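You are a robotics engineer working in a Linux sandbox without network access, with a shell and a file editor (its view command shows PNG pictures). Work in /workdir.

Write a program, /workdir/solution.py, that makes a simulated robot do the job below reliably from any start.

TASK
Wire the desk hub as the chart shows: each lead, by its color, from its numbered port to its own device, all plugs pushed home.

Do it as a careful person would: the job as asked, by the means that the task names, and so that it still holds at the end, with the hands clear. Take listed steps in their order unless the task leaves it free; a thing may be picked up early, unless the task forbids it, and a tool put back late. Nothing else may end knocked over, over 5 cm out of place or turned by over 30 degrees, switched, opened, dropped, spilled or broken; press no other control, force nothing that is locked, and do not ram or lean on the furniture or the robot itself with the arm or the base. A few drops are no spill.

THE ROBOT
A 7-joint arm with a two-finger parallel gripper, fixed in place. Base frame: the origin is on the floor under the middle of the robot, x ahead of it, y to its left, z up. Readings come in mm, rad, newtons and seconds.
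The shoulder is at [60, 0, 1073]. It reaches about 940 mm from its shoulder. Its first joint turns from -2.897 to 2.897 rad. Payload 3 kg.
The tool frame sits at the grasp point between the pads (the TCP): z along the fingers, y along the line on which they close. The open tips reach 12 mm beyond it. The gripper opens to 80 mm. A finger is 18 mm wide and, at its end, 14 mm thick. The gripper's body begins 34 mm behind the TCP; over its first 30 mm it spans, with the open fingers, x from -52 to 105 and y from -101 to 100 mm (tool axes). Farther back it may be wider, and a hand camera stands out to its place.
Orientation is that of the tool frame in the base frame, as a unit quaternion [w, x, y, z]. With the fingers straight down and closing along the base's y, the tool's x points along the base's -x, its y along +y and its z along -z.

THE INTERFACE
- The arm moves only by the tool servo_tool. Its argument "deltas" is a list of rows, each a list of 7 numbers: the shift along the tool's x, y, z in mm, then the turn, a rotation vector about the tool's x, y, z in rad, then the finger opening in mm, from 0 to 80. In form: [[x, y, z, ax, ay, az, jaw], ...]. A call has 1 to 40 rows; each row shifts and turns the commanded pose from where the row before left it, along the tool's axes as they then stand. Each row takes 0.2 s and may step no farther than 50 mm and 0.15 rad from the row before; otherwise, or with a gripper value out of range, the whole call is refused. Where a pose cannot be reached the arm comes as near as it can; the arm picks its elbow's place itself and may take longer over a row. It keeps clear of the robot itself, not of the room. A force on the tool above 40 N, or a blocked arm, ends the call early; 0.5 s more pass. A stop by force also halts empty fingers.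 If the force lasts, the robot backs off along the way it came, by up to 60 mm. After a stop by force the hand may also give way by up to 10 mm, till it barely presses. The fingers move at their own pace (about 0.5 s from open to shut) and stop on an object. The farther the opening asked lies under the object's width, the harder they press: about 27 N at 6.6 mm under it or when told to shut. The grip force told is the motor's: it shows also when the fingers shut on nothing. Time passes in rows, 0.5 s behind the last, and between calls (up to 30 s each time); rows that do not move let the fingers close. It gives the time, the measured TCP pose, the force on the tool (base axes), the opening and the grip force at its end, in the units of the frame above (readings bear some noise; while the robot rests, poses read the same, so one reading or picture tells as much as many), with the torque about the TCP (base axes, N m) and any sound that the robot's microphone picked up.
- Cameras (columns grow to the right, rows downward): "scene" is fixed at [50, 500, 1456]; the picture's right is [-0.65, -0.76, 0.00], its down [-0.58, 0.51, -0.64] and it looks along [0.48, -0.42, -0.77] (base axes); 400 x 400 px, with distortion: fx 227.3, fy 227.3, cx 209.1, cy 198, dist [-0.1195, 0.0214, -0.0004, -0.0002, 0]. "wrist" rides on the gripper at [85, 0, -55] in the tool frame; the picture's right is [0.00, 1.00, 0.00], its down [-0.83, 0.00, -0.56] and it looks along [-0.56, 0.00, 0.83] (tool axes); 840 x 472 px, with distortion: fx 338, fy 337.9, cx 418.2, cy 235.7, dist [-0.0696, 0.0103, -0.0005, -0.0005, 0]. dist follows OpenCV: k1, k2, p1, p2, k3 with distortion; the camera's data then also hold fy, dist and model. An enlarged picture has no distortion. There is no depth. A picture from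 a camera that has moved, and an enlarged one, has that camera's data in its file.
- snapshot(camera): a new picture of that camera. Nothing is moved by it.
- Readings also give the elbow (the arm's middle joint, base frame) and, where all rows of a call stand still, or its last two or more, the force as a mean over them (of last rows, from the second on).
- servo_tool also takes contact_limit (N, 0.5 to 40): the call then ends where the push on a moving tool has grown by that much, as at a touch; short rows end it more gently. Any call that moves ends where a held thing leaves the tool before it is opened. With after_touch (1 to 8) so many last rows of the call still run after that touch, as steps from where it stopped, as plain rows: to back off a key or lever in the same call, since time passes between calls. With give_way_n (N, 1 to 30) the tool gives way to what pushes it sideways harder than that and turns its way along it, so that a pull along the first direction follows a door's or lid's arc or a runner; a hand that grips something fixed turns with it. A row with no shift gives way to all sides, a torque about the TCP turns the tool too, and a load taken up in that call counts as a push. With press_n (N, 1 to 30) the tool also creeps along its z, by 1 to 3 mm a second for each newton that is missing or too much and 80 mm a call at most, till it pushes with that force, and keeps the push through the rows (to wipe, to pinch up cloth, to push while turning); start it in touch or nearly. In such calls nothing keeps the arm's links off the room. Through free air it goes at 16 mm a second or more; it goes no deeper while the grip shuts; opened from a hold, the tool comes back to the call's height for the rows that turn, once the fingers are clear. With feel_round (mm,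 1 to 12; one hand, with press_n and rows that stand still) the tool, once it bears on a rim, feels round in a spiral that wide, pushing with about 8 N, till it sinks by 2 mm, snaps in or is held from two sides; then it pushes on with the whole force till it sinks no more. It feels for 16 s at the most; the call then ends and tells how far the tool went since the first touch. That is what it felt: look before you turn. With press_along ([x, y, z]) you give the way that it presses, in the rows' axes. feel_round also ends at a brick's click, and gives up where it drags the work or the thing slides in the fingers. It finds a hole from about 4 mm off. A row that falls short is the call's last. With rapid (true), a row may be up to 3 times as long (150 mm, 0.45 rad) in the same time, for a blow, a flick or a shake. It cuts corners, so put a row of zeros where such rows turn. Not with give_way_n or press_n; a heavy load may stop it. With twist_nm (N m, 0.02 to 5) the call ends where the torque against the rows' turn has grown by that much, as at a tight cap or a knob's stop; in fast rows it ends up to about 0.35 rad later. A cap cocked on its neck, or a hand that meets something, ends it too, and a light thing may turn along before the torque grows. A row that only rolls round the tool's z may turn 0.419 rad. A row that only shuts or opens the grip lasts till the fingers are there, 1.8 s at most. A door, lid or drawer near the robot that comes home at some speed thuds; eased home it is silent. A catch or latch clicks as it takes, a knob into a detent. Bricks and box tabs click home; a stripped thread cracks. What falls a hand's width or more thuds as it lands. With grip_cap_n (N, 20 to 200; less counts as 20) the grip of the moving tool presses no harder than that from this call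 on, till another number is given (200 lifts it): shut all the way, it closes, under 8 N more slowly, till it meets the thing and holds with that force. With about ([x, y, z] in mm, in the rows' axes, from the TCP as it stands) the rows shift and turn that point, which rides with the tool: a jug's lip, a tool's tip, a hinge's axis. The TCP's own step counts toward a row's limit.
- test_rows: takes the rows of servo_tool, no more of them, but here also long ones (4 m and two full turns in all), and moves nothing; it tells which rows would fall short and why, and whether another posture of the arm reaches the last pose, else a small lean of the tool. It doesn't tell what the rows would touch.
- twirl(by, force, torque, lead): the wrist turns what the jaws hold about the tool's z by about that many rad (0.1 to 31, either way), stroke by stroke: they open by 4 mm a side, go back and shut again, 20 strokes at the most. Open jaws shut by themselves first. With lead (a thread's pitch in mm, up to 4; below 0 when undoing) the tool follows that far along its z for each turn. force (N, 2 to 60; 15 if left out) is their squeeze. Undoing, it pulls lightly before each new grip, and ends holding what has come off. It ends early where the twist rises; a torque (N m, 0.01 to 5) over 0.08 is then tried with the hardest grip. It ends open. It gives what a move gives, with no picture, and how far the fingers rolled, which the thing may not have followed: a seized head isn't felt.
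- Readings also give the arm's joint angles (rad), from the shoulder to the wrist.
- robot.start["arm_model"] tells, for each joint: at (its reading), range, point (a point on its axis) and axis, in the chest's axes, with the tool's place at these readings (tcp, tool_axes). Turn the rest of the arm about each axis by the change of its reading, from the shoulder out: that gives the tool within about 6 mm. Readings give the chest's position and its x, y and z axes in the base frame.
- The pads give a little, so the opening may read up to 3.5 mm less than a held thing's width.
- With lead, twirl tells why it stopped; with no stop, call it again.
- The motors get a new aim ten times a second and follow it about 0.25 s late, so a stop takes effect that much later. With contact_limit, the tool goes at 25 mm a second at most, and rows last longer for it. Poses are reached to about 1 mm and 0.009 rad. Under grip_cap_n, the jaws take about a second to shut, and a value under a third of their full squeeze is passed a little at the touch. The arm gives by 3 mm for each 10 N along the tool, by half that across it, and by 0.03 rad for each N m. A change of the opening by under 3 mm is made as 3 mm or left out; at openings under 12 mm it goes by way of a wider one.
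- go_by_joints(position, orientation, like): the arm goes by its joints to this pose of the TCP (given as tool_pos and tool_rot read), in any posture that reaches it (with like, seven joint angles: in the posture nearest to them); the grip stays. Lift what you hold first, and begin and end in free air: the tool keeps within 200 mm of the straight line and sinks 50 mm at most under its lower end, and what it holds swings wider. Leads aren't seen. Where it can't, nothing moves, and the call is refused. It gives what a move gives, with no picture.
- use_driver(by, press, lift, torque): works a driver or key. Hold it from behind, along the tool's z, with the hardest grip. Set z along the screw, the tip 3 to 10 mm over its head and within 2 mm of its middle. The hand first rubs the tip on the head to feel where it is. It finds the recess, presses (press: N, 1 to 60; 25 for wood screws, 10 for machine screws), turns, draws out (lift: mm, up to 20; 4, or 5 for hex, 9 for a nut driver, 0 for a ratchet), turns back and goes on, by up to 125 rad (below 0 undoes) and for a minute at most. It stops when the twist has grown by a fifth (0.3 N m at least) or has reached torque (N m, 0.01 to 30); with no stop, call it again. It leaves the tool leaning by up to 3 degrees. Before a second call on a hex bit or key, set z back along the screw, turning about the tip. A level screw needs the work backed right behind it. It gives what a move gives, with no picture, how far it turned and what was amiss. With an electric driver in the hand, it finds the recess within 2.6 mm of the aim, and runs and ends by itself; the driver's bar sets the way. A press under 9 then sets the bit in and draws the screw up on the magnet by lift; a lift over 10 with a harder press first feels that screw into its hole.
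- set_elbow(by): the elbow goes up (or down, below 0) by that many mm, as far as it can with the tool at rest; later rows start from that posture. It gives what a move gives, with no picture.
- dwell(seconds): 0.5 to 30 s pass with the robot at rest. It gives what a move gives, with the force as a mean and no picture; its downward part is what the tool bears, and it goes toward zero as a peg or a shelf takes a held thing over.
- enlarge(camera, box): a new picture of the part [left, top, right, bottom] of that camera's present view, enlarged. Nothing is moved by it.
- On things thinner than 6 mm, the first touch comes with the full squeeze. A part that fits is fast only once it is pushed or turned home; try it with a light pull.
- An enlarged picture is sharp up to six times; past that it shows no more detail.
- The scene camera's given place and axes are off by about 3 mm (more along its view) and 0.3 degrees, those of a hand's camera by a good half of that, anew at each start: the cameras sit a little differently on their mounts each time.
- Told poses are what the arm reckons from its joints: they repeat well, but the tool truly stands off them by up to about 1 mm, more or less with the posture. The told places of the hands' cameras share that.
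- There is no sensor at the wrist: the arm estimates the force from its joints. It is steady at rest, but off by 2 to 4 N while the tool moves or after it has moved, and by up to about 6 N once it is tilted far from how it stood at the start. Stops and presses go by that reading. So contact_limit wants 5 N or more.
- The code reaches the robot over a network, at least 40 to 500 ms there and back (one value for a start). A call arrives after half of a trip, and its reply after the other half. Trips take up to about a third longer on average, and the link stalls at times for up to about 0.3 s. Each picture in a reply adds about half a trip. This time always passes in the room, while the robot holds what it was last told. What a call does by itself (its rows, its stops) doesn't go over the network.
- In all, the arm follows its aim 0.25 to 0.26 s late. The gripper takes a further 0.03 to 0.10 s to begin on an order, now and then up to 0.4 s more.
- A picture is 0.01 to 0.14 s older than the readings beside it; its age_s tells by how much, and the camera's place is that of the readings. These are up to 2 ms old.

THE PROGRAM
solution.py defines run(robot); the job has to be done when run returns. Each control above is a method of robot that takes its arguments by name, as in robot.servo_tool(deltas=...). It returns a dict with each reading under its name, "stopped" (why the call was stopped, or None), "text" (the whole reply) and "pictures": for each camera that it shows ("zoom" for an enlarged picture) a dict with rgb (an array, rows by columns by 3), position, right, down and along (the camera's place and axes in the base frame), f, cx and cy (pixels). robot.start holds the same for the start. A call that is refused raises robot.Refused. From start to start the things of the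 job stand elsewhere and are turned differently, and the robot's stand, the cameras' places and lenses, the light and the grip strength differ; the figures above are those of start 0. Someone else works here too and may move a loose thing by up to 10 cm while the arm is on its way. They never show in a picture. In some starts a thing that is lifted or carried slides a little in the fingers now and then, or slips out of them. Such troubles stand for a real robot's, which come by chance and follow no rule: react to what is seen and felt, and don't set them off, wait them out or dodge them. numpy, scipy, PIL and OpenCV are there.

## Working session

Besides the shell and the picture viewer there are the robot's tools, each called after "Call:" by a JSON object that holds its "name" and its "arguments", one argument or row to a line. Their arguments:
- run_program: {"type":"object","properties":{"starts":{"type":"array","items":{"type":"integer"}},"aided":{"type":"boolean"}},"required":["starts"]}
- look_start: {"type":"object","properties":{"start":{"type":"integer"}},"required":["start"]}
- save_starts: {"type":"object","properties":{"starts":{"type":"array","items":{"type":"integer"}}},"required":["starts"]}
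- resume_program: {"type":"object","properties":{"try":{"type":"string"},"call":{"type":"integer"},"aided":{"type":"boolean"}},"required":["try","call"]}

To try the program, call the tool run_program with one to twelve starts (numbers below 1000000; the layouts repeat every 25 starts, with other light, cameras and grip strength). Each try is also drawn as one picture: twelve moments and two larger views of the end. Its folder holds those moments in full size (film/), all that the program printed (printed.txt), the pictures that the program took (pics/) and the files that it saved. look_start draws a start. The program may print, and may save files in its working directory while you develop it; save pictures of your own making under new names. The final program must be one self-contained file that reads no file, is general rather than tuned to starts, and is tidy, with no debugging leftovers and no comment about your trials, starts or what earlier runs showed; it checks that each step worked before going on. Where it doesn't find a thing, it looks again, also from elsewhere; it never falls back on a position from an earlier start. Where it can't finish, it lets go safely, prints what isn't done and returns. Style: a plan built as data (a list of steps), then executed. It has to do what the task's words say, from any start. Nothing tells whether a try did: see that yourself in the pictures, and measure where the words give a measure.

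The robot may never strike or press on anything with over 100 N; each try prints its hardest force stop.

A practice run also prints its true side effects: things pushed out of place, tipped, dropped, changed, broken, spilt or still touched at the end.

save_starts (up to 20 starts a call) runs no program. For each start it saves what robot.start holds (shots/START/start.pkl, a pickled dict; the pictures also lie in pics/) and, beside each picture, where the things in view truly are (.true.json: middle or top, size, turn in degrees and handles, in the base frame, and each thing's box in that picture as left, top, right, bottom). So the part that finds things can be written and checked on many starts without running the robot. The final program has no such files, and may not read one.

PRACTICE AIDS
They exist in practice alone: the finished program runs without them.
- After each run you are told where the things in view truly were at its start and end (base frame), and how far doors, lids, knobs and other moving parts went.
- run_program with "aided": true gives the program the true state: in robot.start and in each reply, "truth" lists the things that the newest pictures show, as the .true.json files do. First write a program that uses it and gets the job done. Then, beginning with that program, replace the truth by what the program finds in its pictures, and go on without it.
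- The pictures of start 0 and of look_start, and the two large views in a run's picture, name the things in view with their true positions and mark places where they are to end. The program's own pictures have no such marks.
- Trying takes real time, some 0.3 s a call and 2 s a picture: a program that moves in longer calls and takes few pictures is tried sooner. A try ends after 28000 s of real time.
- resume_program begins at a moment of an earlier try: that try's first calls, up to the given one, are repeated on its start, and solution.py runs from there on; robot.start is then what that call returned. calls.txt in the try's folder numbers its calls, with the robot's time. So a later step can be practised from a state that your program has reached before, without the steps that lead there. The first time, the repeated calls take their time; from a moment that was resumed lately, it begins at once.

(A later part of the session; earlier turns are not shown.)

```bash
cd /workdir; cat > tab.py <<'E'
import json,numpy as np
names=set()
for s in range(30):
    T={}
    for c in('scene','wrist'):
        for t in json.load(open(f'shots/{s}/pics/000_{c}.true.json'))['things']:
            T[t['name']]=t; names.add(t['name'])
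    out=[]
    for col in 'yellow white red orange blue green'.split():
        for k in('wide','small'):
            t=T.get(f'{col} {k} plug')
            if t: out.append(f"{col[0]}{k[0]}({t['centre'][0]:.0f},{t['centre'][1]:.0f},{t['centre'][2]:.0f}|{t.get('yaw',0):.0f},{t.get('tilt')})")
    print(s,' '.join(out))
print(names)
for n,t in T.items():
    if 'plug' in n: print(n,t['size'])
E
python3 tab.py; python3 -c "import cv2,scipy,numpy;print(cv2.__version__,scipy.__version__,numpy.__version__)"; pip list 2>/dev/null | head -50; python3 --version
```

```text
0 yw(396,464,745|-76,90) ys(380,522,745|-76,90) ww(459,344,746|-32,88) ws(408,376,745|-32,90) rw(567,308,745|-63,90) rs(538,361,745|-63,90) ow(647,295,745|-29,90) os(699,265,745|-29,90) gw(800,102,745|-81,90) gs(808,42,745|-81,90)
1 yw(393,435,745|-49,90) ys(353,480,745|-49,90) ww(518,235,745|-43,90) ws(472,277,746|-47,88) rw(568,327,745|-57,90) rs(535,376,745|-57,90) ow(620,265,745|-23,90) os(671,241,745|-34,90) gw(752,73,745|-34,90) gs(801,39,745|-34,90)
2 yw(443,515,745|-48,90) ys(402,559,745|-48,90) ww(526,376,745|-61,90) ws(498,429,745|-61,90) rw(606,253,745|-40,90) rs(559,291,745|-40,90) ow(696,263,745|-45,90) os(738,220,745|-45,90) gw(723,-8,745|-24,90) gs(777,-35,746|-26,90)
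3 yw(12,579,745|-2,90) ys(-48,580,745|-2,90) ww(112,562,745|11,90) ws(54,547,745|13,90) rw(238,527,745|-19,90) rs(181,530,745|-17,90) ow(281,511,745|6,90) os(341,516,745|6,90) gw(539,521,745|20,90) gs(596,540,745|20,90)
4 yw(357,490,745|-83,90) ys(349,550,745|-83,90) ww(418,400,745|-48,90) ws(379,445,745|-48,90) rw(540,289,745|-24,90) rs(485,313,745|-24,90) ow(572,218,745|-29,90) os(624,187,745|-29,90) gw(764,48,745|-62,90) gs(791,-6,745|-62,90)
5 yw(378,514,745|-22,90) ys(322,536,745|-22,90) ww(461,381,745|-16,90) ws(403,398,745|-15,90) rw(574,316,745|-58,90) rs(541,364,745|-51,90) ow(566,234,745|-57,90) os(598,183,745|-57,90) gw(714,57,745|-24,90) gs(768,32,745|-24,90)
6 yw(121,428,745|-7,90) ys(61,434,745|-7,90) ww(221,461,745|20,90) ws(164,441,745|20,90) rw(359,579,745|-2,90) rs(299,580,745|-2,90) ow(374,463,745|9,90) os(434,471,745|9,90) gw(613,423,746|-33,89) gs(667,400,745|-31,90)
7 yw(13,620,745|-5,90) ys(-47,624,745|-5,90) ww(123,505,745|-37,90) ws(75,541,745|-37,90) rw(290,629,745|12,90) rs(231,616,745|12,90) ow(291,560,745|-18,90) os(347,540,745|-18,90) gw(552,572,745|-1,90) gs(612,569,745|-1,90)
8 yw(455,-332,745|-148,90) ys(505,-299,745|-148,90) ww(212,-424,745|-111,90) ws(233,-368,745|-111,90) rw(250,-484,745|-149,90) rs(301,-452,745|-149,90) ow(252,-562,745|-158,90)
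9 yw(9,513,745|-32,90) ys(-43,544,745|-32,90) ww(148,447,745|-33,90) ws(97,480,745|-33,90) rw(228,524,745|4,90) rs(168,519,745|4,90) ow(288,513,745|3,90) os(348,515,745|3,90) gw(553,584,745|-26,90) gs(607,557,745|-27,90)
10 yw(9,590,745|1,90) ys(-50,587,745|1,90) ww(123,604,745|-13,90) ws(65,618,745|-13,90) rw(244,506,745|-12,90) rs(185,518,745|-12,90) ow(250,622,745|-34,90) os(299,588,745|-34,90) gw(519,559,745|-2,90) gs(579,555,745|-2,90)
11 yw(395,457,745|-13,90) ys(328,455,745|-25,90) ww(485,347,745|-48,90) ws(469,409,745|-62,90) rw(563,247,745|-30,90) rs(510,276,745|-30,90) ow(636,211,745|-45,90) os(676,166,746|-45,88) gw(732,33,745|-71,90) gs(750,-24,745|-71,90)
12 yw(416,566,745|-41,90) ys(370,604,745|-41,90) ww(486,352,745|-44,90) ws(443,393,745|-44,90) rw(649,367,745|-40,90) rs(602,405,745|-38,90) ow(610,302,747|-54,88) os(654,259,745|-50,90) bw(669,205,745|-11,90) gw(804,143,745|-40,90)
13 yw(501,-279,745|-141,90) ys(547,-241,745|-141,90) ww(345,-363,745|-117,90) ws(372,-309,745|-117,90) rw(308,-476,745|-160,90) rs(364,-454,745|-160,90) ow(229,-468,745|-156,90) os(174,-491,745|-156,90) gw(10,-634,745|-142,90) gs(-38,-670,745|-142,90)
14 yw(364,666,745|-29,90) ys(311,694,745|-29,90) ww(418,502,745|-14,90) ws(359,514,745|-13,90) rw(530,392,745|-57,90) rs(497,442,745|-57,90) ow(605,394,745|-63,90) os(630,340,745|-63,90) gw(771,255,745|-63,90) gs(797,201,745|-63,90)
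15 yw(395,504,745|-41,90) ys(349,542,745|-41,90) ww(473,389,745|-10,90) ws(414,399,745|-10,90) rw(578,333,745|-79,90) rs(564,392,745|-79,90) ow(681,333,745|-58,90) os(712,281,745|-58,90) gw(757,105,745|-15,90) gs(814,88,745|-15,90)
16 yw(0,552,745|15,90) ys(-57,536,745|15,90) ww(184,569,745|7,90) ws(124,562,745|7,90) rw(335,627,745|-5,90) rs(275,631,745|-5,90) ow(268,510,745|-17,90) os(325,492,745|-17,90) gw(514,479,746|35,88) gs(565,512,745|34,90)
17 rw(297,539,745|15,90) ow(338,613,745|12,90) os(397,625,745|12,90) bw(435,511,745|-37,90) bs(483,475,745|-37,90) gw(579,511,745|-26,90) gs(632,483,745|-26,90)
18 yw(436,81,746|-57,89) ys(403,130,745|-57,90) ww(577,62,745|-81,90) ws(568,122,745|-81,90) rw(544,-131,745|-108,90) rs(561,-73,745|-108,90) ow(567,-232,745|-69,90) os(586,-289,745|-70,90) gw(535,-453,745|-122,90) gs(502,-503,745|-122,90)
19 yw(386,488,745|-66,90) ys(361,542,745|-66,90) ww(524,322,746|-46,89) ws(492,386,745|-54,90) rw(593,346,745|-60,90) rs(563,397,745|-60,90) ow(641,284,745|-25,90) os(694,257,745|-26,90) gw(658,98,746|-34,88) gs(705,64,745|-36,90)
20 yw(35,602,745|14,90) ys(-23,587,745|14,90) ww(245,531,745|-4,90) ws(185,538,745|-6,90) rw(267,626,745|3,90) rs(207,621,745|3,90) ow(328,523,745|-5,90) os(387,517,745|-5,90) gw(569,581,745|-19,90) gs(625,559,745|-23,90)
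21 yw(388,260,745|-65,90) ys(362,314,745|-65,90) ww(489,412,745|-31,90) ws(438,443,745|-31,90) rw(598,256,745|-32,90) rs(547,287,745|-32,90) ow(597,183,745|-14,90) bw(685,117,746|-70,88) bs(704,57,745|-66,90) gw(769,42,745|-26,90)
22 yw(374,433,745|-49,90) ys(334,477,745|-49,90) ww(503,462,745|-38,90) ws(456,499,745|-38,90) rw(634,361,745|-24,90) rs(578,385,745|-24,90) ow(695,316,745|-28,90) os(747,286,745|-29,90) gw(838,197,745|-77,90) gs(851,138,745|-77,90)
23 yw(432,497,745|-110,90) ys(451,554,745|-110,90) ww(581,386,745|-96,90) ws(587,446,745|-96,90) rw(475,268,745|-105,90) rs(489,326,745|-105,90) ow(548,204,745|-105,90) os(531,147,745|-105,90) gw(492,-22,745|-115,90) gs(466,-76,745|-115,90)
24 yw(334,508,745|-51,90) ys(296,554,745|-51,90) ww(392,382,745|-48,90) ws(353,427,745|-48,90) rw(515,317,745|-55,90) rs(479,365,745|-55,90) ow(590,302,745|-59,90) os(620,250,745|-59,90) gw(745,152,745|-15,90) gs(803,135,745|-15,90)
25 yw(396,464,745|-76,90) ys(380,522,745|-76,90) ww(459,344,746|-32,88) ws(408,376,745|-32,90) rw(567,308,745|-63,90) rs(538,361,745|-63,90) ow(647,295,745|-29,90) os(699,265,745|-29,90) gw(800,102,745|-81,90) gs(808,42,745|-81,90)
26 yw(393,435,745|-49,90) ys(353,480,745|-49,90) ww(518,235,745|-43,90) ws(472,277,746|-47,88) rw(568,327,745|-57,90) rs(535,376,745|-57,90) ow(620,265,745|-23,90) os(671,241,745|-34,90) bw(728,230,745|-53,90) bs(759,177,745|-52,90)
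27 yw(443,515,745|-48,90) ys(402,559,745|-48,90) ww(526,376,745|-61,90) ws(498,429,745|-61,90) rw(606,253,745|-40,90) rs(559,291,745|-40,90) ow(696,263,745|-45,90) os(738,220,745|-45,90) gw(723,-8,745|-24,90) gs(777,-35,746|-26,90)
28 yw(12,579,745|-2,90) ys(-48,580,745|-2,90) ww(112,562,745|11,90) ws(54,547,745|13,90) rw(238,527,745|-19,90) rs(181,530,745|-17,90) ow(281,511,745|6,90) os(341,516,745|6,90) gw(539,521,745|20,90) gs(596,540,745|20,90)
29 yw(357,490,745|-83,90) ys(349,550,745|-83,90) ww(418,400,745|-48,90) ws(379,445,745|-48,90) rw(540,289,745|-24,90) rs(485,313,745|-24,90) ow(572,218,745|-29,90) os(624,187,745|-29,90) gw(764,48,745|-62,90) gs(791,-6,745|-62,90)
{'white small plug', 'blue lead', 'wiring chart', 'blue wide plug', 'white wide plug', 'red wide plug', 'green wide plug', 'green small plug', 'red lead', 'yellow wide plug', 'red small plug', 'yellow lead', 'blue small plug', 'green lead', 'orange lead', 'white lead', 'orange wide plug', 'orange small plug', 'yellow small plug'}
red wide plug [17.0, 11.0, 49.0]
red small plug [14.0, 11.0, 46.0]
yellow wide plug [17.0, 11.0, 49.0]
yellow small plug [14.0, 11.0, 46.0]
white wide plug [17.0, 11.0, 49.0]
white small plug [14.0, 11.0, 50.0]
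green wide plug [17.0, 11.0, 49.0]
green small plug [14.0, 11.0, 46.0]
orange wide plug [17.0, 11.0, 49.0]
orange small plug [14.0, 11.0, 46.0]
4.12.0 1.16.1 2.3.5
Python 3.13.15
```

```bash
cd /workdir; cat > lib0.py <<'E'
import numpy as np, cv2, pickle
from scipy.spatial.transform import Rotation as Rot
def unit(v):
    v=np.asarray(v,float); return v/np.linalg.norm(v)
class Cam:
    def __init__(s,p):
        s.rgb=p.get('rgb'); s.pos=np.array(p['position'],float)
        R=np.array([p['right'],p['down'],p['along']],float).T
        u,_,vt=np.linalg.svd(R); s.R=u@vt
        s.K=np.array([[p['f'],0,p['cx']],[0,p.get('fy',p['f']),p['cy']],[0,0,1.]])
        d=p.get('dist'); s.dist=np.zeros(5) if d is None else np.array(d,float)
    def project(s,P):
        P=np.asarray(P,float); q=(P.reshape(-1,3)-s.pos)@s.R
        x,y=q[:,0]/q[:,2],q[:,1]/q[:,2]; r2=x*x+y*y; k1,k2,p1,p2,k3=s.dist
        g=1+k1*r2+k2*r2*r2+k3*r2**3
        xd=x*g+2*p1*x*y+p2*(r2+2*x*x); yd=y*g+p1*(r2+2*y*y)+2*p2*x*y
        return np.stack([xd*s.K[0,0]+s.K[0,2],yd*s.K[1,1]+s.K[1,2]],-1).reshape(P.shape[:-1]+(2,))
    def rays(s,uv):
        uv=np.asarray(uv,float); n=cv2.undistortPointsIter(uv.reshape(-1,1,2),s.K,s.dist,None,None,(3,30,1e-8)).reshape(-1,2)
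        return (np.c_[n,np.ones(len(n))]@s.R.T).reshape(uv.shape[:-1]+(3,))
    def on_plane(s,uv,p0,n=(0,0,1)):
        d=s.rays(uv); n=np.asarray(n,float)
        return s.pos+d*(((np.asarray(p0)-s.pos)@n)/(d@n))[...,None]
def pose_of(r):
    w,x,y,z=r['tool_rot']; return np.array(r['tool_pos'],float),Rot.from_quat([x,y,z,w]).as_matrix()
def tool_R(heading,tilt,flip=False):
    f=np.array([np.cos(heading),np.sin(heading),0]); d=np.array([0,0,-1.])
    z=f*np.sin(tilt)+d*np.cos(tilt); x=-f*np.cos(tilt)+d*np.sin(tilt)
    if flip: x=-x
    return np.c_[x,np.cross(z,x),z]
def rows_to(p0,R0,p1,R1,jaw,step=30,turn=0.12):
    rv=Rot.from_matrix(R0.T@R1).as_rotvec()
    n=max(1,int(np.ceil(max(np.linalg.norm(p1-p0)/step,np.linalg.norm(rv)/turn))))
    rows=[];R=R0
    for i in range(n):
        rows.append([*map(float,R.T@(p1-p0)/n),*map(float,rv/n),float(jaw)]); R=R@Rot.from_rotvec(rv/n).as_matrix()
    return rows
E
python3 - <<'E'
from lib0 import *
st=pickle.load(open('shots/0/start.pkl','rb'))
c=Cam(st['pictures']['wrist'])
for uv in [(839-143,471-186),(839-32,471-248),(839-200,471-155),(839-306,471-107)]:
    print(c.on_plane(uv,(0,0,765)))
for s in range(8):
    st=pickle.load(open(f'shots/{s}/start.pkl','rb'))
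    print(st['pictures']['wrist']['dist'],st['pictures']['wrist']['cx'],st['pictures']['wrist']['fy'])
    p,R=pose_of(st); c=Cam(st['pictures']['wrist']); print(R.T@(c.pos-p),(R.T@c.R).T.round(3).tolist())
E
grep -l "wiring chart" shots/*/pics/*.json | head -3; grep -oh '{"name": "wiring chart[^}]*}' shots/*/pics/*.json | head
```

```text
[716.83334324 301.29158388 765.        ]
[617.37610621 402.7992835  765.        ]
[775.39014942 241.9514626  765.        ]
[883.54679129 108.39551464 765.        ]
[-0.0696  0.0103 -0.0005 -0.0005  0.    ] 418.2 337.9
[ 85.3  -0.2 -55.4] [[0.001, 1.0, -0.0], [-0.827, 0.001, -0.562], [-0.562, 0.001, 0.827]]
[-0.0696  0.0103 -0.0005 -0.0005  0.    ] 418.2 337.9
[ 84.9  -0.1 -55.1] [[-0.002, 1.0, -0.0], [-0.828, -0.002, -0.561], [-0.561, -0.001, 0.828]]
[-0.0696  0.0103 -0.0005 -0.0005  0.    ] 418.2 337.9
[ 84.7   0.2 -55.1] [[0.001, 1.0, -0.0], [-0.826, 0.0, -0.564], [-0.564, 0.001, 0.826]]
[-0.0696  0.0103 -0.0005 -0.0005  0.    ] 418.2 337.9
[ 84.9          0.51039909 -55.1990896 ] [[-0.002, 1.0, -0.001], [-0.827, -0.002, -0.562], [-0.562, 0.0, 0.827]]
[-0.0696  0.0103 -0.0005 -0.0005  0.    ] 418.2 337.9
[ 8.47905515e+01 -6.06188969e-02 -5.52696906e+01] [[-0.001, 1.0, 0.001], [-0.827, -0.001, -0.562], [-0.562, -0.001, 0.827]]
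[-0.0696  0.0103 -0.0005 -0.0005  0.    ] 418.2 337.9
[ 85.28397981  -0.18764806 -54.84156796] [[0.002, 1.0, 0.001], [-0.828, 0.002, -0.56], [-0.56, 0.001, 0.828]]
[-0.0696  0.0103 -0.0005 -0.0005  0.    ] 418.2 337.9
[ 84.8   0.  -55.3] [[0.0, 1.0, -0.001], [-0.827, -0.0, -0.562], [-0.562, 0.001, 0.827]]
[-0.0696  0.0103 -0.0005 -0.0005  0.    ] 418.2 337.9
[ 85.4  -0.2 -54.9] [[-0.001, 1.0, -0.002], [-0.826, -0.002, -0.563], [-0.563, 0.001, 0.826]]
shots/8/pics/000_scene.true.json
shots/8/pics/000_wrist.true.json
{"name": "wiring chart", "centre": [437.0, -672.0, 912.0], "size": [420.0, 121.0, 343.0], "yaw": -129.0, "tilt": 0, "foot_top_z": [740.0, 1083.0], "box": [92, 188, 163, 265]}
{"name": "wiring chart", "centre": [437.0, -672.0, 912.0], "size": [420.0, 121.0, 343.0], "yaw": -129.0, "tilt": 0, "foot_top_z": [740.0, 1083.0], "box": [-9, -5, 383, 495]}
```

```bash
cd /workdir; cat > exp1.py <<'E'
def run(robot):
    st={'r':robot.start}
    log=[]
    def go(p,R,jaw=80):
        p0,R0=pose_of(st['r']); rows=rows_to(p0,R0,np.array(p,float),R,jaw)
        for i in range(0,len(rows),40):
            st['r']=robot.servo_tool(deltas=rows[i:i+40])
        r=st['r']; print('go',np.round(p),r['tool_pos'],r['stopped'],r['joint angles'],r['clock'],list(r['pictures']))
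        return r
    def keep(tag,r):
        log.append((tag,{k:v for k,v in r.items()}))
    h=np.radians(42); O=np.array([655,362,740.]); f=np.array([np.cos(h),np.sin(h),0]); l=np.array([-f[1],f[0],0]); u=np.array([0,0,1.])
    r=go(O-200*f+300*u,tool_R(h,0)); print(r['text'])
    keep('top',robot.snapshot(camera='wrist'))
    for y in (280,140,0,-140,-280):
        go(O-110*f+y*l+110*u,tool_R(h,np.radians(10)))
        r=robot.snapshot(camera='wrist'); keep(f'front{y}',r)
        keep(f'frontz{y}',robot.enlarge(camera='wrist',box=[280,130,560,290]))
    print(r['text'])
    go(O-110*f+0*l+110*u,tool_R(h,np.radians(10)))
    r=robot.snapshot(camera='scene'); keep('scene',r)
    uv=Cam(r['pictures']['scene']).project(np.array(st['r']['tool_pos'])+40*u)
    r=robot.enlarge(camera='scene',box=[int(uv[0]-45),int(uv[1]-45),int(uv[0]+45),int(uv[1]+45)]); keep('scenez',r); print(r['text'],{k:v for k,v in r['pictures']['zoom'].items() if k!='rgb'})
    P=np.array([380,330,1100.])
    for k,(hh,tt,jaw) in enumerate([(50,0,80),(-40,0,80),(-40,0,17),(50,0,17)]):
        go(P,tool_R(np.radians(hh),tt),jaw)
        uv=Cam(robot.start['pictures']['scene']).project(P+50*u)
        keep(f'hand{k}',robot.enlarge(camera='scene',box=[int(uv[0]-80),int(uv[1]-80),int(uv[0]+80),int(uv[1]+80)]))
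    keep('shut',robot.snapshot(camera='wrist'))
    pickle.dump(log,open('log.pkl','wb'))
E
cat lib0.py exp1.py > solution.py
```

```text
(no output)
```

Call:
{"name": "run_program", "arguments": {
  "starts": [0],
  "aided": true
}}

```text
start 0: the program ran to its end; ended at 27 s after 29 calls; force stops 0; side effects: none; picture: runs/004_start0/film.png
truly, at the start (base frame, mm): red lead middle [448.0, 278.0, 743.0]; red wide plug middle [567.0, 308.0, 745.0], turned -63.0 degrees; red small plug middle [538.0, 361.0, 745.0], turned -63.0 degrees; yellow lead middle [272.0, 464.0, 742.0]; yellow wide plug middle [396.0, 464.0, 745.0], turned -76.0 degrees; yellow small plug middle [380.0, 522.0, 745.0], turned -76.0 degrees; white lead middle [370.0, 258.0, 743.0]; white wide plug middle [459.0, 344.0, 746.0], turned -32.0 degrees; white small plug middle [408.0, 376.0, 745.0], turned -32.0 degrees; green lead middle [700.0, 22.0, 742.0]; green wide plug middle [800.0, 102.0, 745.0], turned -81.0 degrees; green small plug middle [808.0, 42.0, 745.0], turned -81.0 degrees; orange lead middle [615.0, 176.0, 742.0]; orange wide plug middle [647.0, 295.0, 745.0], turned -29.0 degrees; orange small plug middle [699.0, 265.0, 745.0], turned -29.0 degrees; blue lead middle [616.0, 36.0, 742.0]
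truly, at the end (base frame, mm): red lead middle [448.0, 278.0, 743.0]; red wide plug middle [567.0, 308.0, 745.0], turned -63.0 degrees; red small plug middle [538.0, 361.0, 745.0], turned -63.0 degrees; yellow lead middle [272.0, 464.0, 742.0]; yellow wide plug middle [396.0, 464.0, 745.0], turned -76.0 degrees; yellow small plug middle [380.0, 522.0, 745.0], turned -76.0 degrees; white lead middle [370.0, 258.0, 743.0]; white wide plug middle [459.0, 344.0, 746.0], turned -32.0 degrees; white small plug middle [408.0, 376.0, 745.0], turned -32.0 degrees; green lead middle [700.0, 22.0, 742.0]; green wide plug middle [800.0, 102.0, 745.0], turned -81.0 degrees; green small plug middle [808.0, 42.0, 745.0], turned -81.0 degrees; orange lead middle [615.0, 176.0, 742.0]; orange wide plug middle [647.0, 295.0, 745.0], turned -29.0 degrees; orange small plug middle [699.0, 265.0, 745.0], turned -29.0 degrees; blue lead middle [616.0, 36.0, 742.0]
go [ 506.  228. 1040.] [505.8, 228.5, 1040.1] None [0.302, -0.103, 0.168, 2.271, 0.021, 0.977, -0.276] 2.8 []
clock: 2.8
tool_pos: [505.8, 228.5, 1040.1]
tool_rot: [-0.003, -0.358, 0.934, 0.0]
force: [2.6, -0.8, 0.2]
wrist_torque: [0.14, 0.15, -0.13]
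width: 80.1
gripper_force: 0.1
joint angles: [0.302, -0.103, 0.168, 2.271, 0.021, 0.977, -0.276]
elbow: [102.1, 28.0, 1396.1]
joints allow a turn about the tool's z of: [2.269, -3.316]
chest position: [-0.0, -0.1, 1073.1]
chest axes: [[1.0, 0.0, 0.0], [0.0, 1.0, 0.0], [0.0, 0.0, 1.0]]
go [386. 496. 850.] [385.9, 497.4, 850.1] None [0.733, 0.442, 0.241, 2.166, -0.382, 0.398, 0.552] 5.9 []
go [480. 392. 850.] [479.9, 391.7, 848.9] None [0.447, 0.401, 0.276, 2.251, -0.291, 0.335, 0.225] 7.7 []
go [573. 288. 850.] [572.6, 288.8, 850.0] None [0.183, 0.435, 0.307, 2.196, -0.209, 0.374, -0.094] 9.4 []
go [667. 184. 850.] [666.7, 184.7, 850.6] None [-0.023, 0.538, 0.307, 2.012, -0.161, 0.468, -0.36] 11.2 []
go [761.  80. 850.] [760.9, 79.0, 850.3] None [-0.164, 0.716, 0.295, 1.691, -0.138, 0.621, -0.578] 12.9 []
taken
go [573. 288. 850.] [572.4, 289.3, 849.9] None [0.206, 0.431, 0.284, 2.199, -0.213, 0.36, -0.084] 15.9 []
4.30 times; it has an f, cx and cy of its own {'position': array([  50.,  500., 1456.]), 'right': array([-0.6541, -0.7564,  0.    ]), 'down': array([-0.5842,  0.5051, -0.6353]), 'along': array([ 0.4805, -0.4155, -0.7723]), 'f': 976.5, 'cx': 434.9, 'cy': 271.2, 'age_s': 0.075}
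go [ 380.  330. 1100.] [382.0, 329.1, 1101.1] None [0.288, -0.325, 0.468, 2.302, 0.161, 1.131, -0.211] 18.8 []
go [ 380.  330. 1100.] [379.9, 330.0, 1099.5] None [0.063, -0.372, 0.672, 2.3, 0.257, 1.148, 1.299] 22.3 []
go [ 380.  330. 1100.] [380.2, 330.1, 1099.6] None [0.061, -0.365, 0.675, 2.293, 0.246, 1.157, 1.299] 23.6 []
go [ 380.  330. 1100.] [379.8, 330.0, 1099.6] None [0.314, -0.319, 0.45, 2.304, 0.148, 1.131, -0.195] 27.2 []
```

```bash
cd /workdir; ls runs/004_start0 runs/004_start0/pics; cat runs/004_start0/calls.txt | head -20; python3 - <<'E'
from lib0 import *
log=pickle.load(open('runs/004_start0/log.pkl','rb'))
D=dict(log)
for t,r in log:
    print(t,list(r),{c:p['rgb'].shape for c,p in r['pictures'].items()})
def im(t):
    return list(D[t]['pictures'].values())[0]['rgb'][:,:,::-1]
r=lambda t:cv2.rotate(im(t),cv2.ROTATE_180)
cv2.imwrite('view/a.png',np.vstack([np.hstack([r('top'),r('front280')]),np.hstack([r('front140'),r('front0')]),np.hstack([r('front-140'),r('front-280')])]))
cv2.imwrite('view/b.png',np.hstack([im('scenez')]+[im(f'hand{k}') for k in range(4)]))
E
```

```text
runs/004_start0:
calls.txt
film
film.png
log.pkl
pics
printed.txt
solution.py

runs/004_start0/pics:
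000_scene.json
000_scene.png
000_wrist.json
000_wrist.png
002_wrist.json
002_wrist.png
005_wrist.json
005_wrist.png
006_zoom.json
006_zoom.png
008_wrist.json
008_wrist.png
009_zoom.json
009_zoom.png
011_wrist.json
011_wrist.png
012_zoom.json
012_zoom.png
015_wrist.json
015_wrist.png
016_zoom.json
016_zoom.png
018_wrist.json
018_wrist.png
019_zoom.json
019_zoom.png
021_scene.json
021_scene.png
022_zoom.json
022_zoom.png
024_zoom.json
024_zoom.png
027_zoom.json
027_zoom.png
029_zoom.json
029_zoom.png
031_zoom.json
031_zoom.png
032_wrist.json
032_wrist.png
1 2.8 s servo_tool
2 2.8 s snapshot
3 5.9 s servo_tool
4 6.0 s snapshot
5 6.1 s enlarge
6 7.7 s servo_tool
7 7.7 s snapshot
8 7.8 s enlarge
9 9.4 s servo_tool
10 9.5 s snapshot
11 9.6 s enlarge
12 11.2 s servo_tool
13 11.2 s snapshot
14 11.3 s enlarge
15 12.9 s servo_tool
16 13.0 s snapshot
17 13.1 s enlarge
18 15.9 s servo_tool
19 15.9 s snapshot
20 16.0 s enlarge
top ['stopped', 'text', 'taken', 'truth', 'pictures'] {'wrist': (472, 840, 3)}
front280 ['stopped', 'text', 'taken', 'truth', 'pictures'] {'wrist': (472, 840, 3)}
frontz280 ['stopped', 'text', '2.91 times; it has an f, cx and cy of its own', 'truth', 'pictures'] {'zoom': (475, 840, 3)}
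front140 ['stopped', 'text', 'taken', 'truth', 'pictures'] {'wrist': (472, 840, 3)}
frontz140 ['stopped', 'text', '2.91 times; it has an f, cx and cy of its own', 'truth', 'pictures'] {'zoom': (475, 840, 3)}
front0 ['stopped', 'text', 'taken', 'truth', 'pictures'] {'wrist': (472, 840, 3)}
frontz0 ['stopped', 'text', '2.91 times; it has an f, cx and cy of its own', 'truth', 'pictures'] {'zoom': (475, 840, 3)}
front-140 ['stopped', 'text', 'taken', 'truth', 'pictures'] {'wrist': (472, 840, 3)}
frontz-140 ['stopped', 'text', '2.91 times; it has an f, cx and cy of its own', 'truth', 'pictures'] {'zoom': (475, 840, 3)}
front-280 ['stopped', 'text', 'taken', 'truth', 'pictures'] {'wrist': (472, 840, 3)}
frontz-280 ['stopped', 'text', '2.91 times; it has an f, cx and cy of its own', 'truth', 'pictures'] {'zoom': (475, 840, 3)}
scene ['stopped', 'text', 'taken', 'truth', 'pictures'] {'scene': (400, 400, 3)}
scenez ['stopped', 'text', '4.30 times; it has an f, cx and cy of its own', 'truth', 'pictures'] {'zoom': (400, 400, 3)}
hand0 ['stopped', 'text', '2.34 times; it has an f, cx and cy of its own', 'truth', 'pictures'] {'zoom': (400, 400, 3)}
hand1 ['stopped', 'text', '2.34 times; it has an f, cx and cy of its own', 'truth', 'pictures'] {'zoom': (400, 400, 3)}
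hand2 ['stopped', 'text', '2.34 times; it has an f, cx and cy of its own', 'truth', 'pictures'] {'zoom': (400, 400, 3)}
hand3 ['stopped', 'text', '2.34 times; it has an f, cx and cy of its own', 'truth', 'pictures'] {'zoom': (400, 400, 3)}
shut ['stopped', 'text', 'taken', 'truth', 'pictures'] {'wrist': (472, 840, 3)}
```

View /workdir/view/a.png

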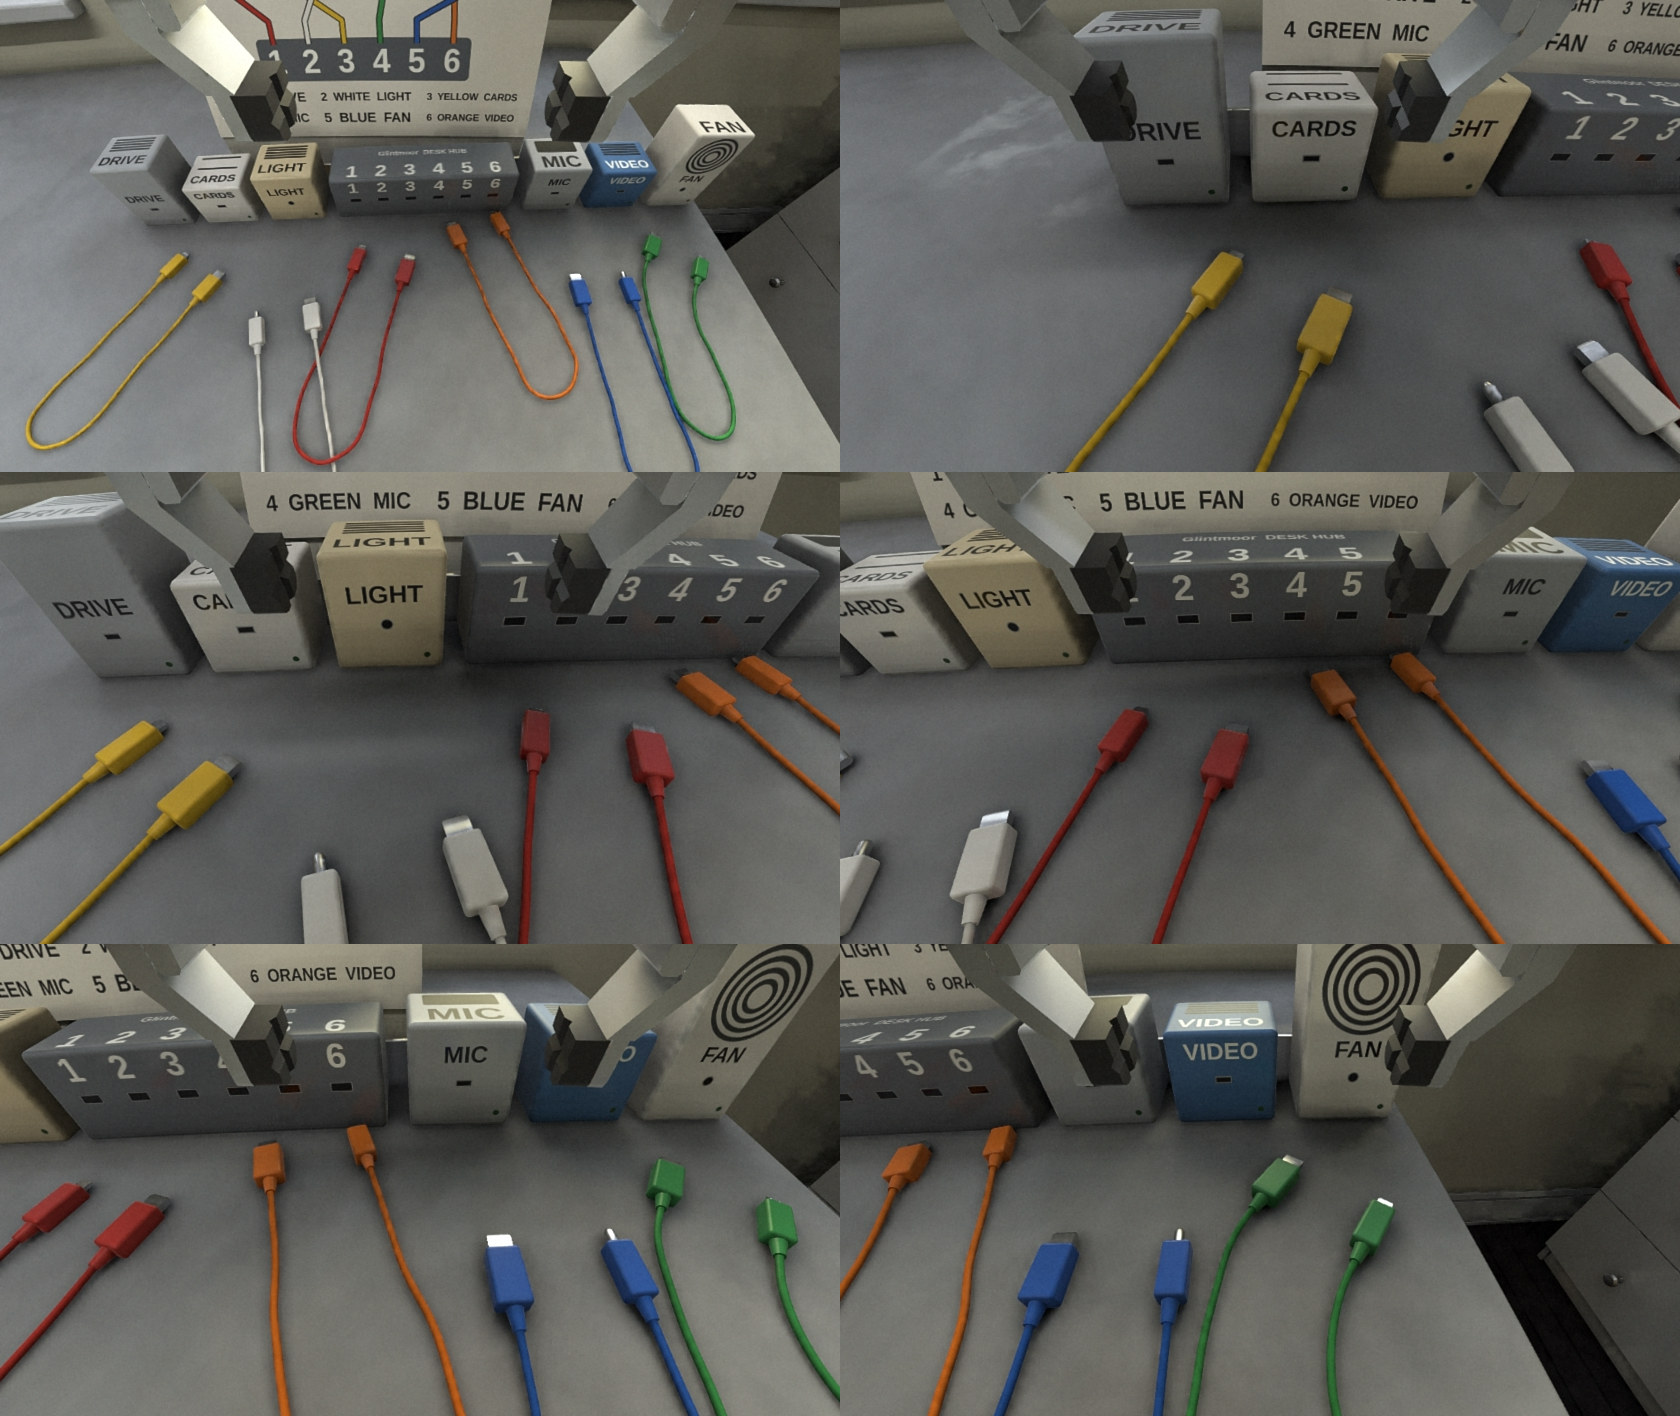

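View /workdir/view/b.png

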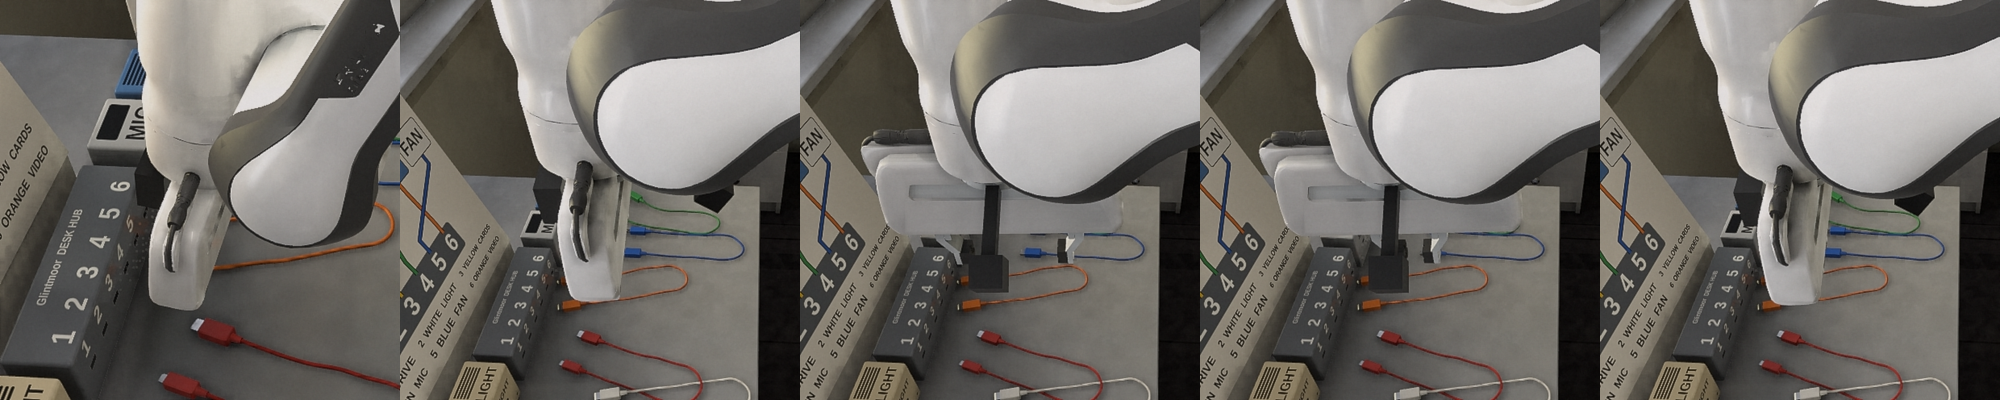

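```bash
cd /workdir; python3 - <<'E'
from lib0 import *
log=pickle.load(open('runs/004_start0/log.pkl','rb'))
D=dict(log)
def im(t):
    return list(D[t]['pictures'].values())[0]['rgb'][:,:,::-1]
r=lambda t:cv2.resize(cv2.rotate(im(t),cv2.ROTATE_180),(840,475))
cv2.imwrite('view/a.png',np.vstack([np.hstack([r('shut'),r('frontz280')]),np.hstack([r('frontz140'),r('frontz0')]),np.hstack([r('frontz-140'),r('frontz-280')])]))
def tri(obs):
    A=np.zeros((3,3));b=np.zeros(3);L=[]
    for t,(u,v) in obs:
        c=Cam(list(D[t]['pictures'].values())[0]); d=unit(c.rays(np.array([839.-u%840,471-v%472])))
        M=np.eye(3)-np.outer(d,d);A+=M;b+=M@c.pos;L.append((M,c.pos))
    X=np.linalg.solve(A,b);return X,max(np.linalg.norm(M@(X-p)) for M,p in L)
pts={'drive':[('top',(154,209)),('front280',(1165,161)),('front140',(112,636))],
'cards':[('top',(223,207)),('front280',(1311,158)),('front140',(246,629)),('front0',(887,634))],
'light':[('top',(290,203)),('front280',(1448,156)),('front140',(386,624)),('front0',(1013,627))],
'p1':[('top',(355,200)),('front280',(1559,157)),('front140',(514,621)),('front0',(1134,621))],
'p2':[('top',(383,199)),('front140',(567,620)),('front0',(1188,619)),('front-140',(139,1096))],
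'p3':[('top',(411,198)),('front140',(617,620)),('front0',(1241,617)),('front-140',(187,1094))],
'p4':[('top',(438,197)),('front140',(665,619)),('front0',(1294,616)),('front-140',(238,1091))],
'p5':[('top',(466,196)),('front140',(710,619)),('front0',(1346,615)),('front-140',(289,1089))],
'p6':[('top',(493,195)),('front140',(754,619)),('front-280',(978,1090)),('front-140',(341,1086))],
'mic':[('top',(555,193)),('front0',(1510,614)),('front-140',(463,1083))],
'video':[('top',(620,191)),('front0',(1621,614)),('front-280',(1223,1080))],
'fan':[('top',(682,189)),('front-140',(708,1080)),('front-280',(1353,1077))],
'fanTL':[('top',(684,119)),('front-280',(1298,944))],
'micTLfront':[('top',(532,171)),('front-140',(408,1026))],
'lightTRfront':[('top',(313,178)),('front140',(446,555))],
'cardsTLfront':[('top',(183,187)),('front280',(1251,107))],
'driveTRfront':[('top',(150,168)),('front280',(1213,38))],
'videoTRfront':[('top',(654,171)),('front-280',(1275,1033))],
'hubTL':[('top',(330,179)),('front140',(462,569))],
'hubBL':[('top',(338,215)),('front140',(467,663)),('front0',(1112,663))],
'led light':[('top',(316,214)),('front140',(427,654)),('front0',(1077,655))],
}
X={k:tri(v) for k,v in pts.items()}
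O=(X['p3'][0]+X['p4'][0])/2;O[2]=740;l=unit((X['drive'][0]-X['fan'][0])*[1,1,0]);f=np.array([l[1],-l[0],0])
print(O,np.degrees(np.arctan2(f[1],f[0])))
for k,(x,e) in X.items(): print(k,np.round([(x-O)@f,(x-O)@l,x[2]-740],1),round(e,1))
E
```

```text
[646.70390647 349.96905718 740.        ] 44.88055107839208
drive [  2.1 342.4  35.7] 0.7
cards [  0.7 252.7  35.8] 1.5
light [  1.  165.5  35.9] 1.3
p1 [ 1.1 85.4 35.7] 1.1
p2 [ 0.3 50.7 36.4] 0.9
p3 [-0.2 16.9 36.4] 0.6
p4 [  0.2 -16.9  36.2] 0.7
p5 [  0.4 -50.8  35.9] 0.4
p6 [  0.7 -85.1  36. ] 0.5
mic [   0.3 -164.3   35.8] 0.3
video [   1.4 -252.6   35.1] 1.0
fan [   2.1 -341.1   35. ] 1.4
fanTL [  40.7 -306.2  111.6] 5.2
micTLfront [   7.3 -128.3   70.2] 1.6
lightTRfront [  2.7 128.5  76.2] 0.9
cardsTLfront [  8.8 289.6  65.3] 0.3
driveTRfront [  6.7 307.2 101.3] 1.0
videoTRfront [   9.5 -287.4   62.5] 1.0
hubTL [ 16.5 115.3  60.9] 2.7
hubBL [  3.7 111.9   1.7] 2.5
led light [  7.2 139.2   6.1] 4.0
```

View /workdir/view/a.png

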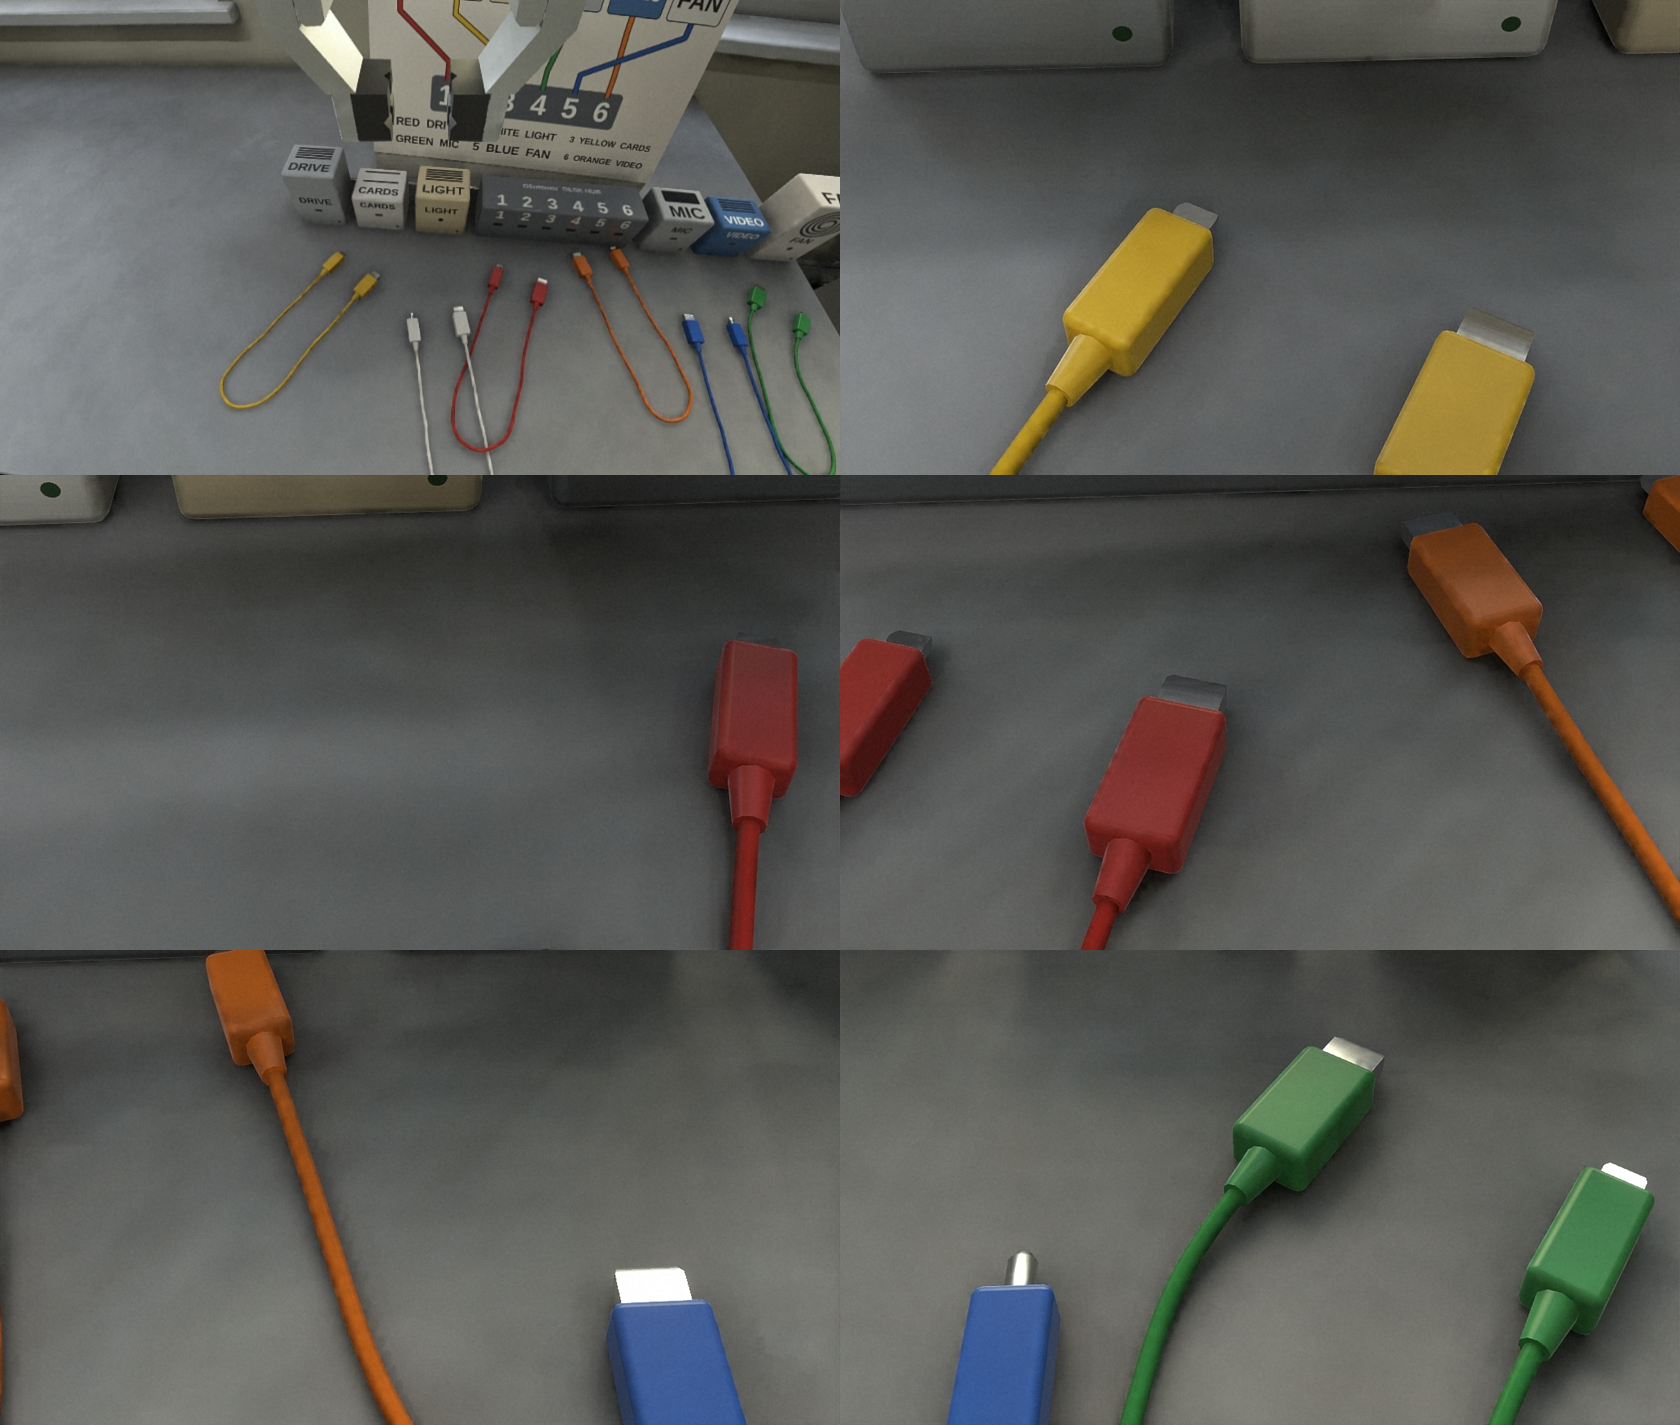

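```bash
cd /workdir; cat > exp2.py <<'E'
def run(robot):
    st={'r':robot.start}
    log=[]
    def go(p,R,jaw=80):
        p0,R0=pose_of(st['r']); rows=rows_to(p0,R0,np.array(p,float),R,jaw)
        for i in range(0,len(rows),40):
            st['r']=robot.servo_tool(deltas=rows[i:i+40])
        r=st['r']; print('go',np.round(p),r['tool_pos'],r['stopped'],r['joint angles'],r['clock'],list(r['pictures']))
        return r
    sc=Cam(robot.start['pictures']['scene'])
    def shot(tag):
        p,R=pose_of(st['r'])
        c=p-50*R[:,2]+20*R[:,0]; uv=sc.project(c); w=227*130/np.linalg.norm(c-sc.pos)
        r=robot.enlarge(camera='scene',box=[max(0,int(uv[0]-w)),max(0,int(uv[1]-w)),min(400,int(uv[0]+w)),min(400,int(uv[1]+w))])
        log.append((tag,r['pictures']['zoom'],p,R))
    P=np.array([420,330,1130.])
    v=unit(P+[0,0,50]-sc.pos)
    for k,(a,jaw) in enumerate([(0,80),(90,80),(90,17),(45,17),(-45,17),(-90,17)]):
        d=np.array([0,0,-1.]); z=unit(d-v*(d@v)); y=-v; R=np.c_[np.cross(y,z),y,z]@Rot.from_rotvec([0,0,np.radians(a)]).as_matrix()
        go(P,R,jaw); go(P,R,jaw); shot(k)
    pickle.dump(log,open('log.pkl','wb'))
E
cat lib0.py exp2.py > solution.py
```

```text
(no output)
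```

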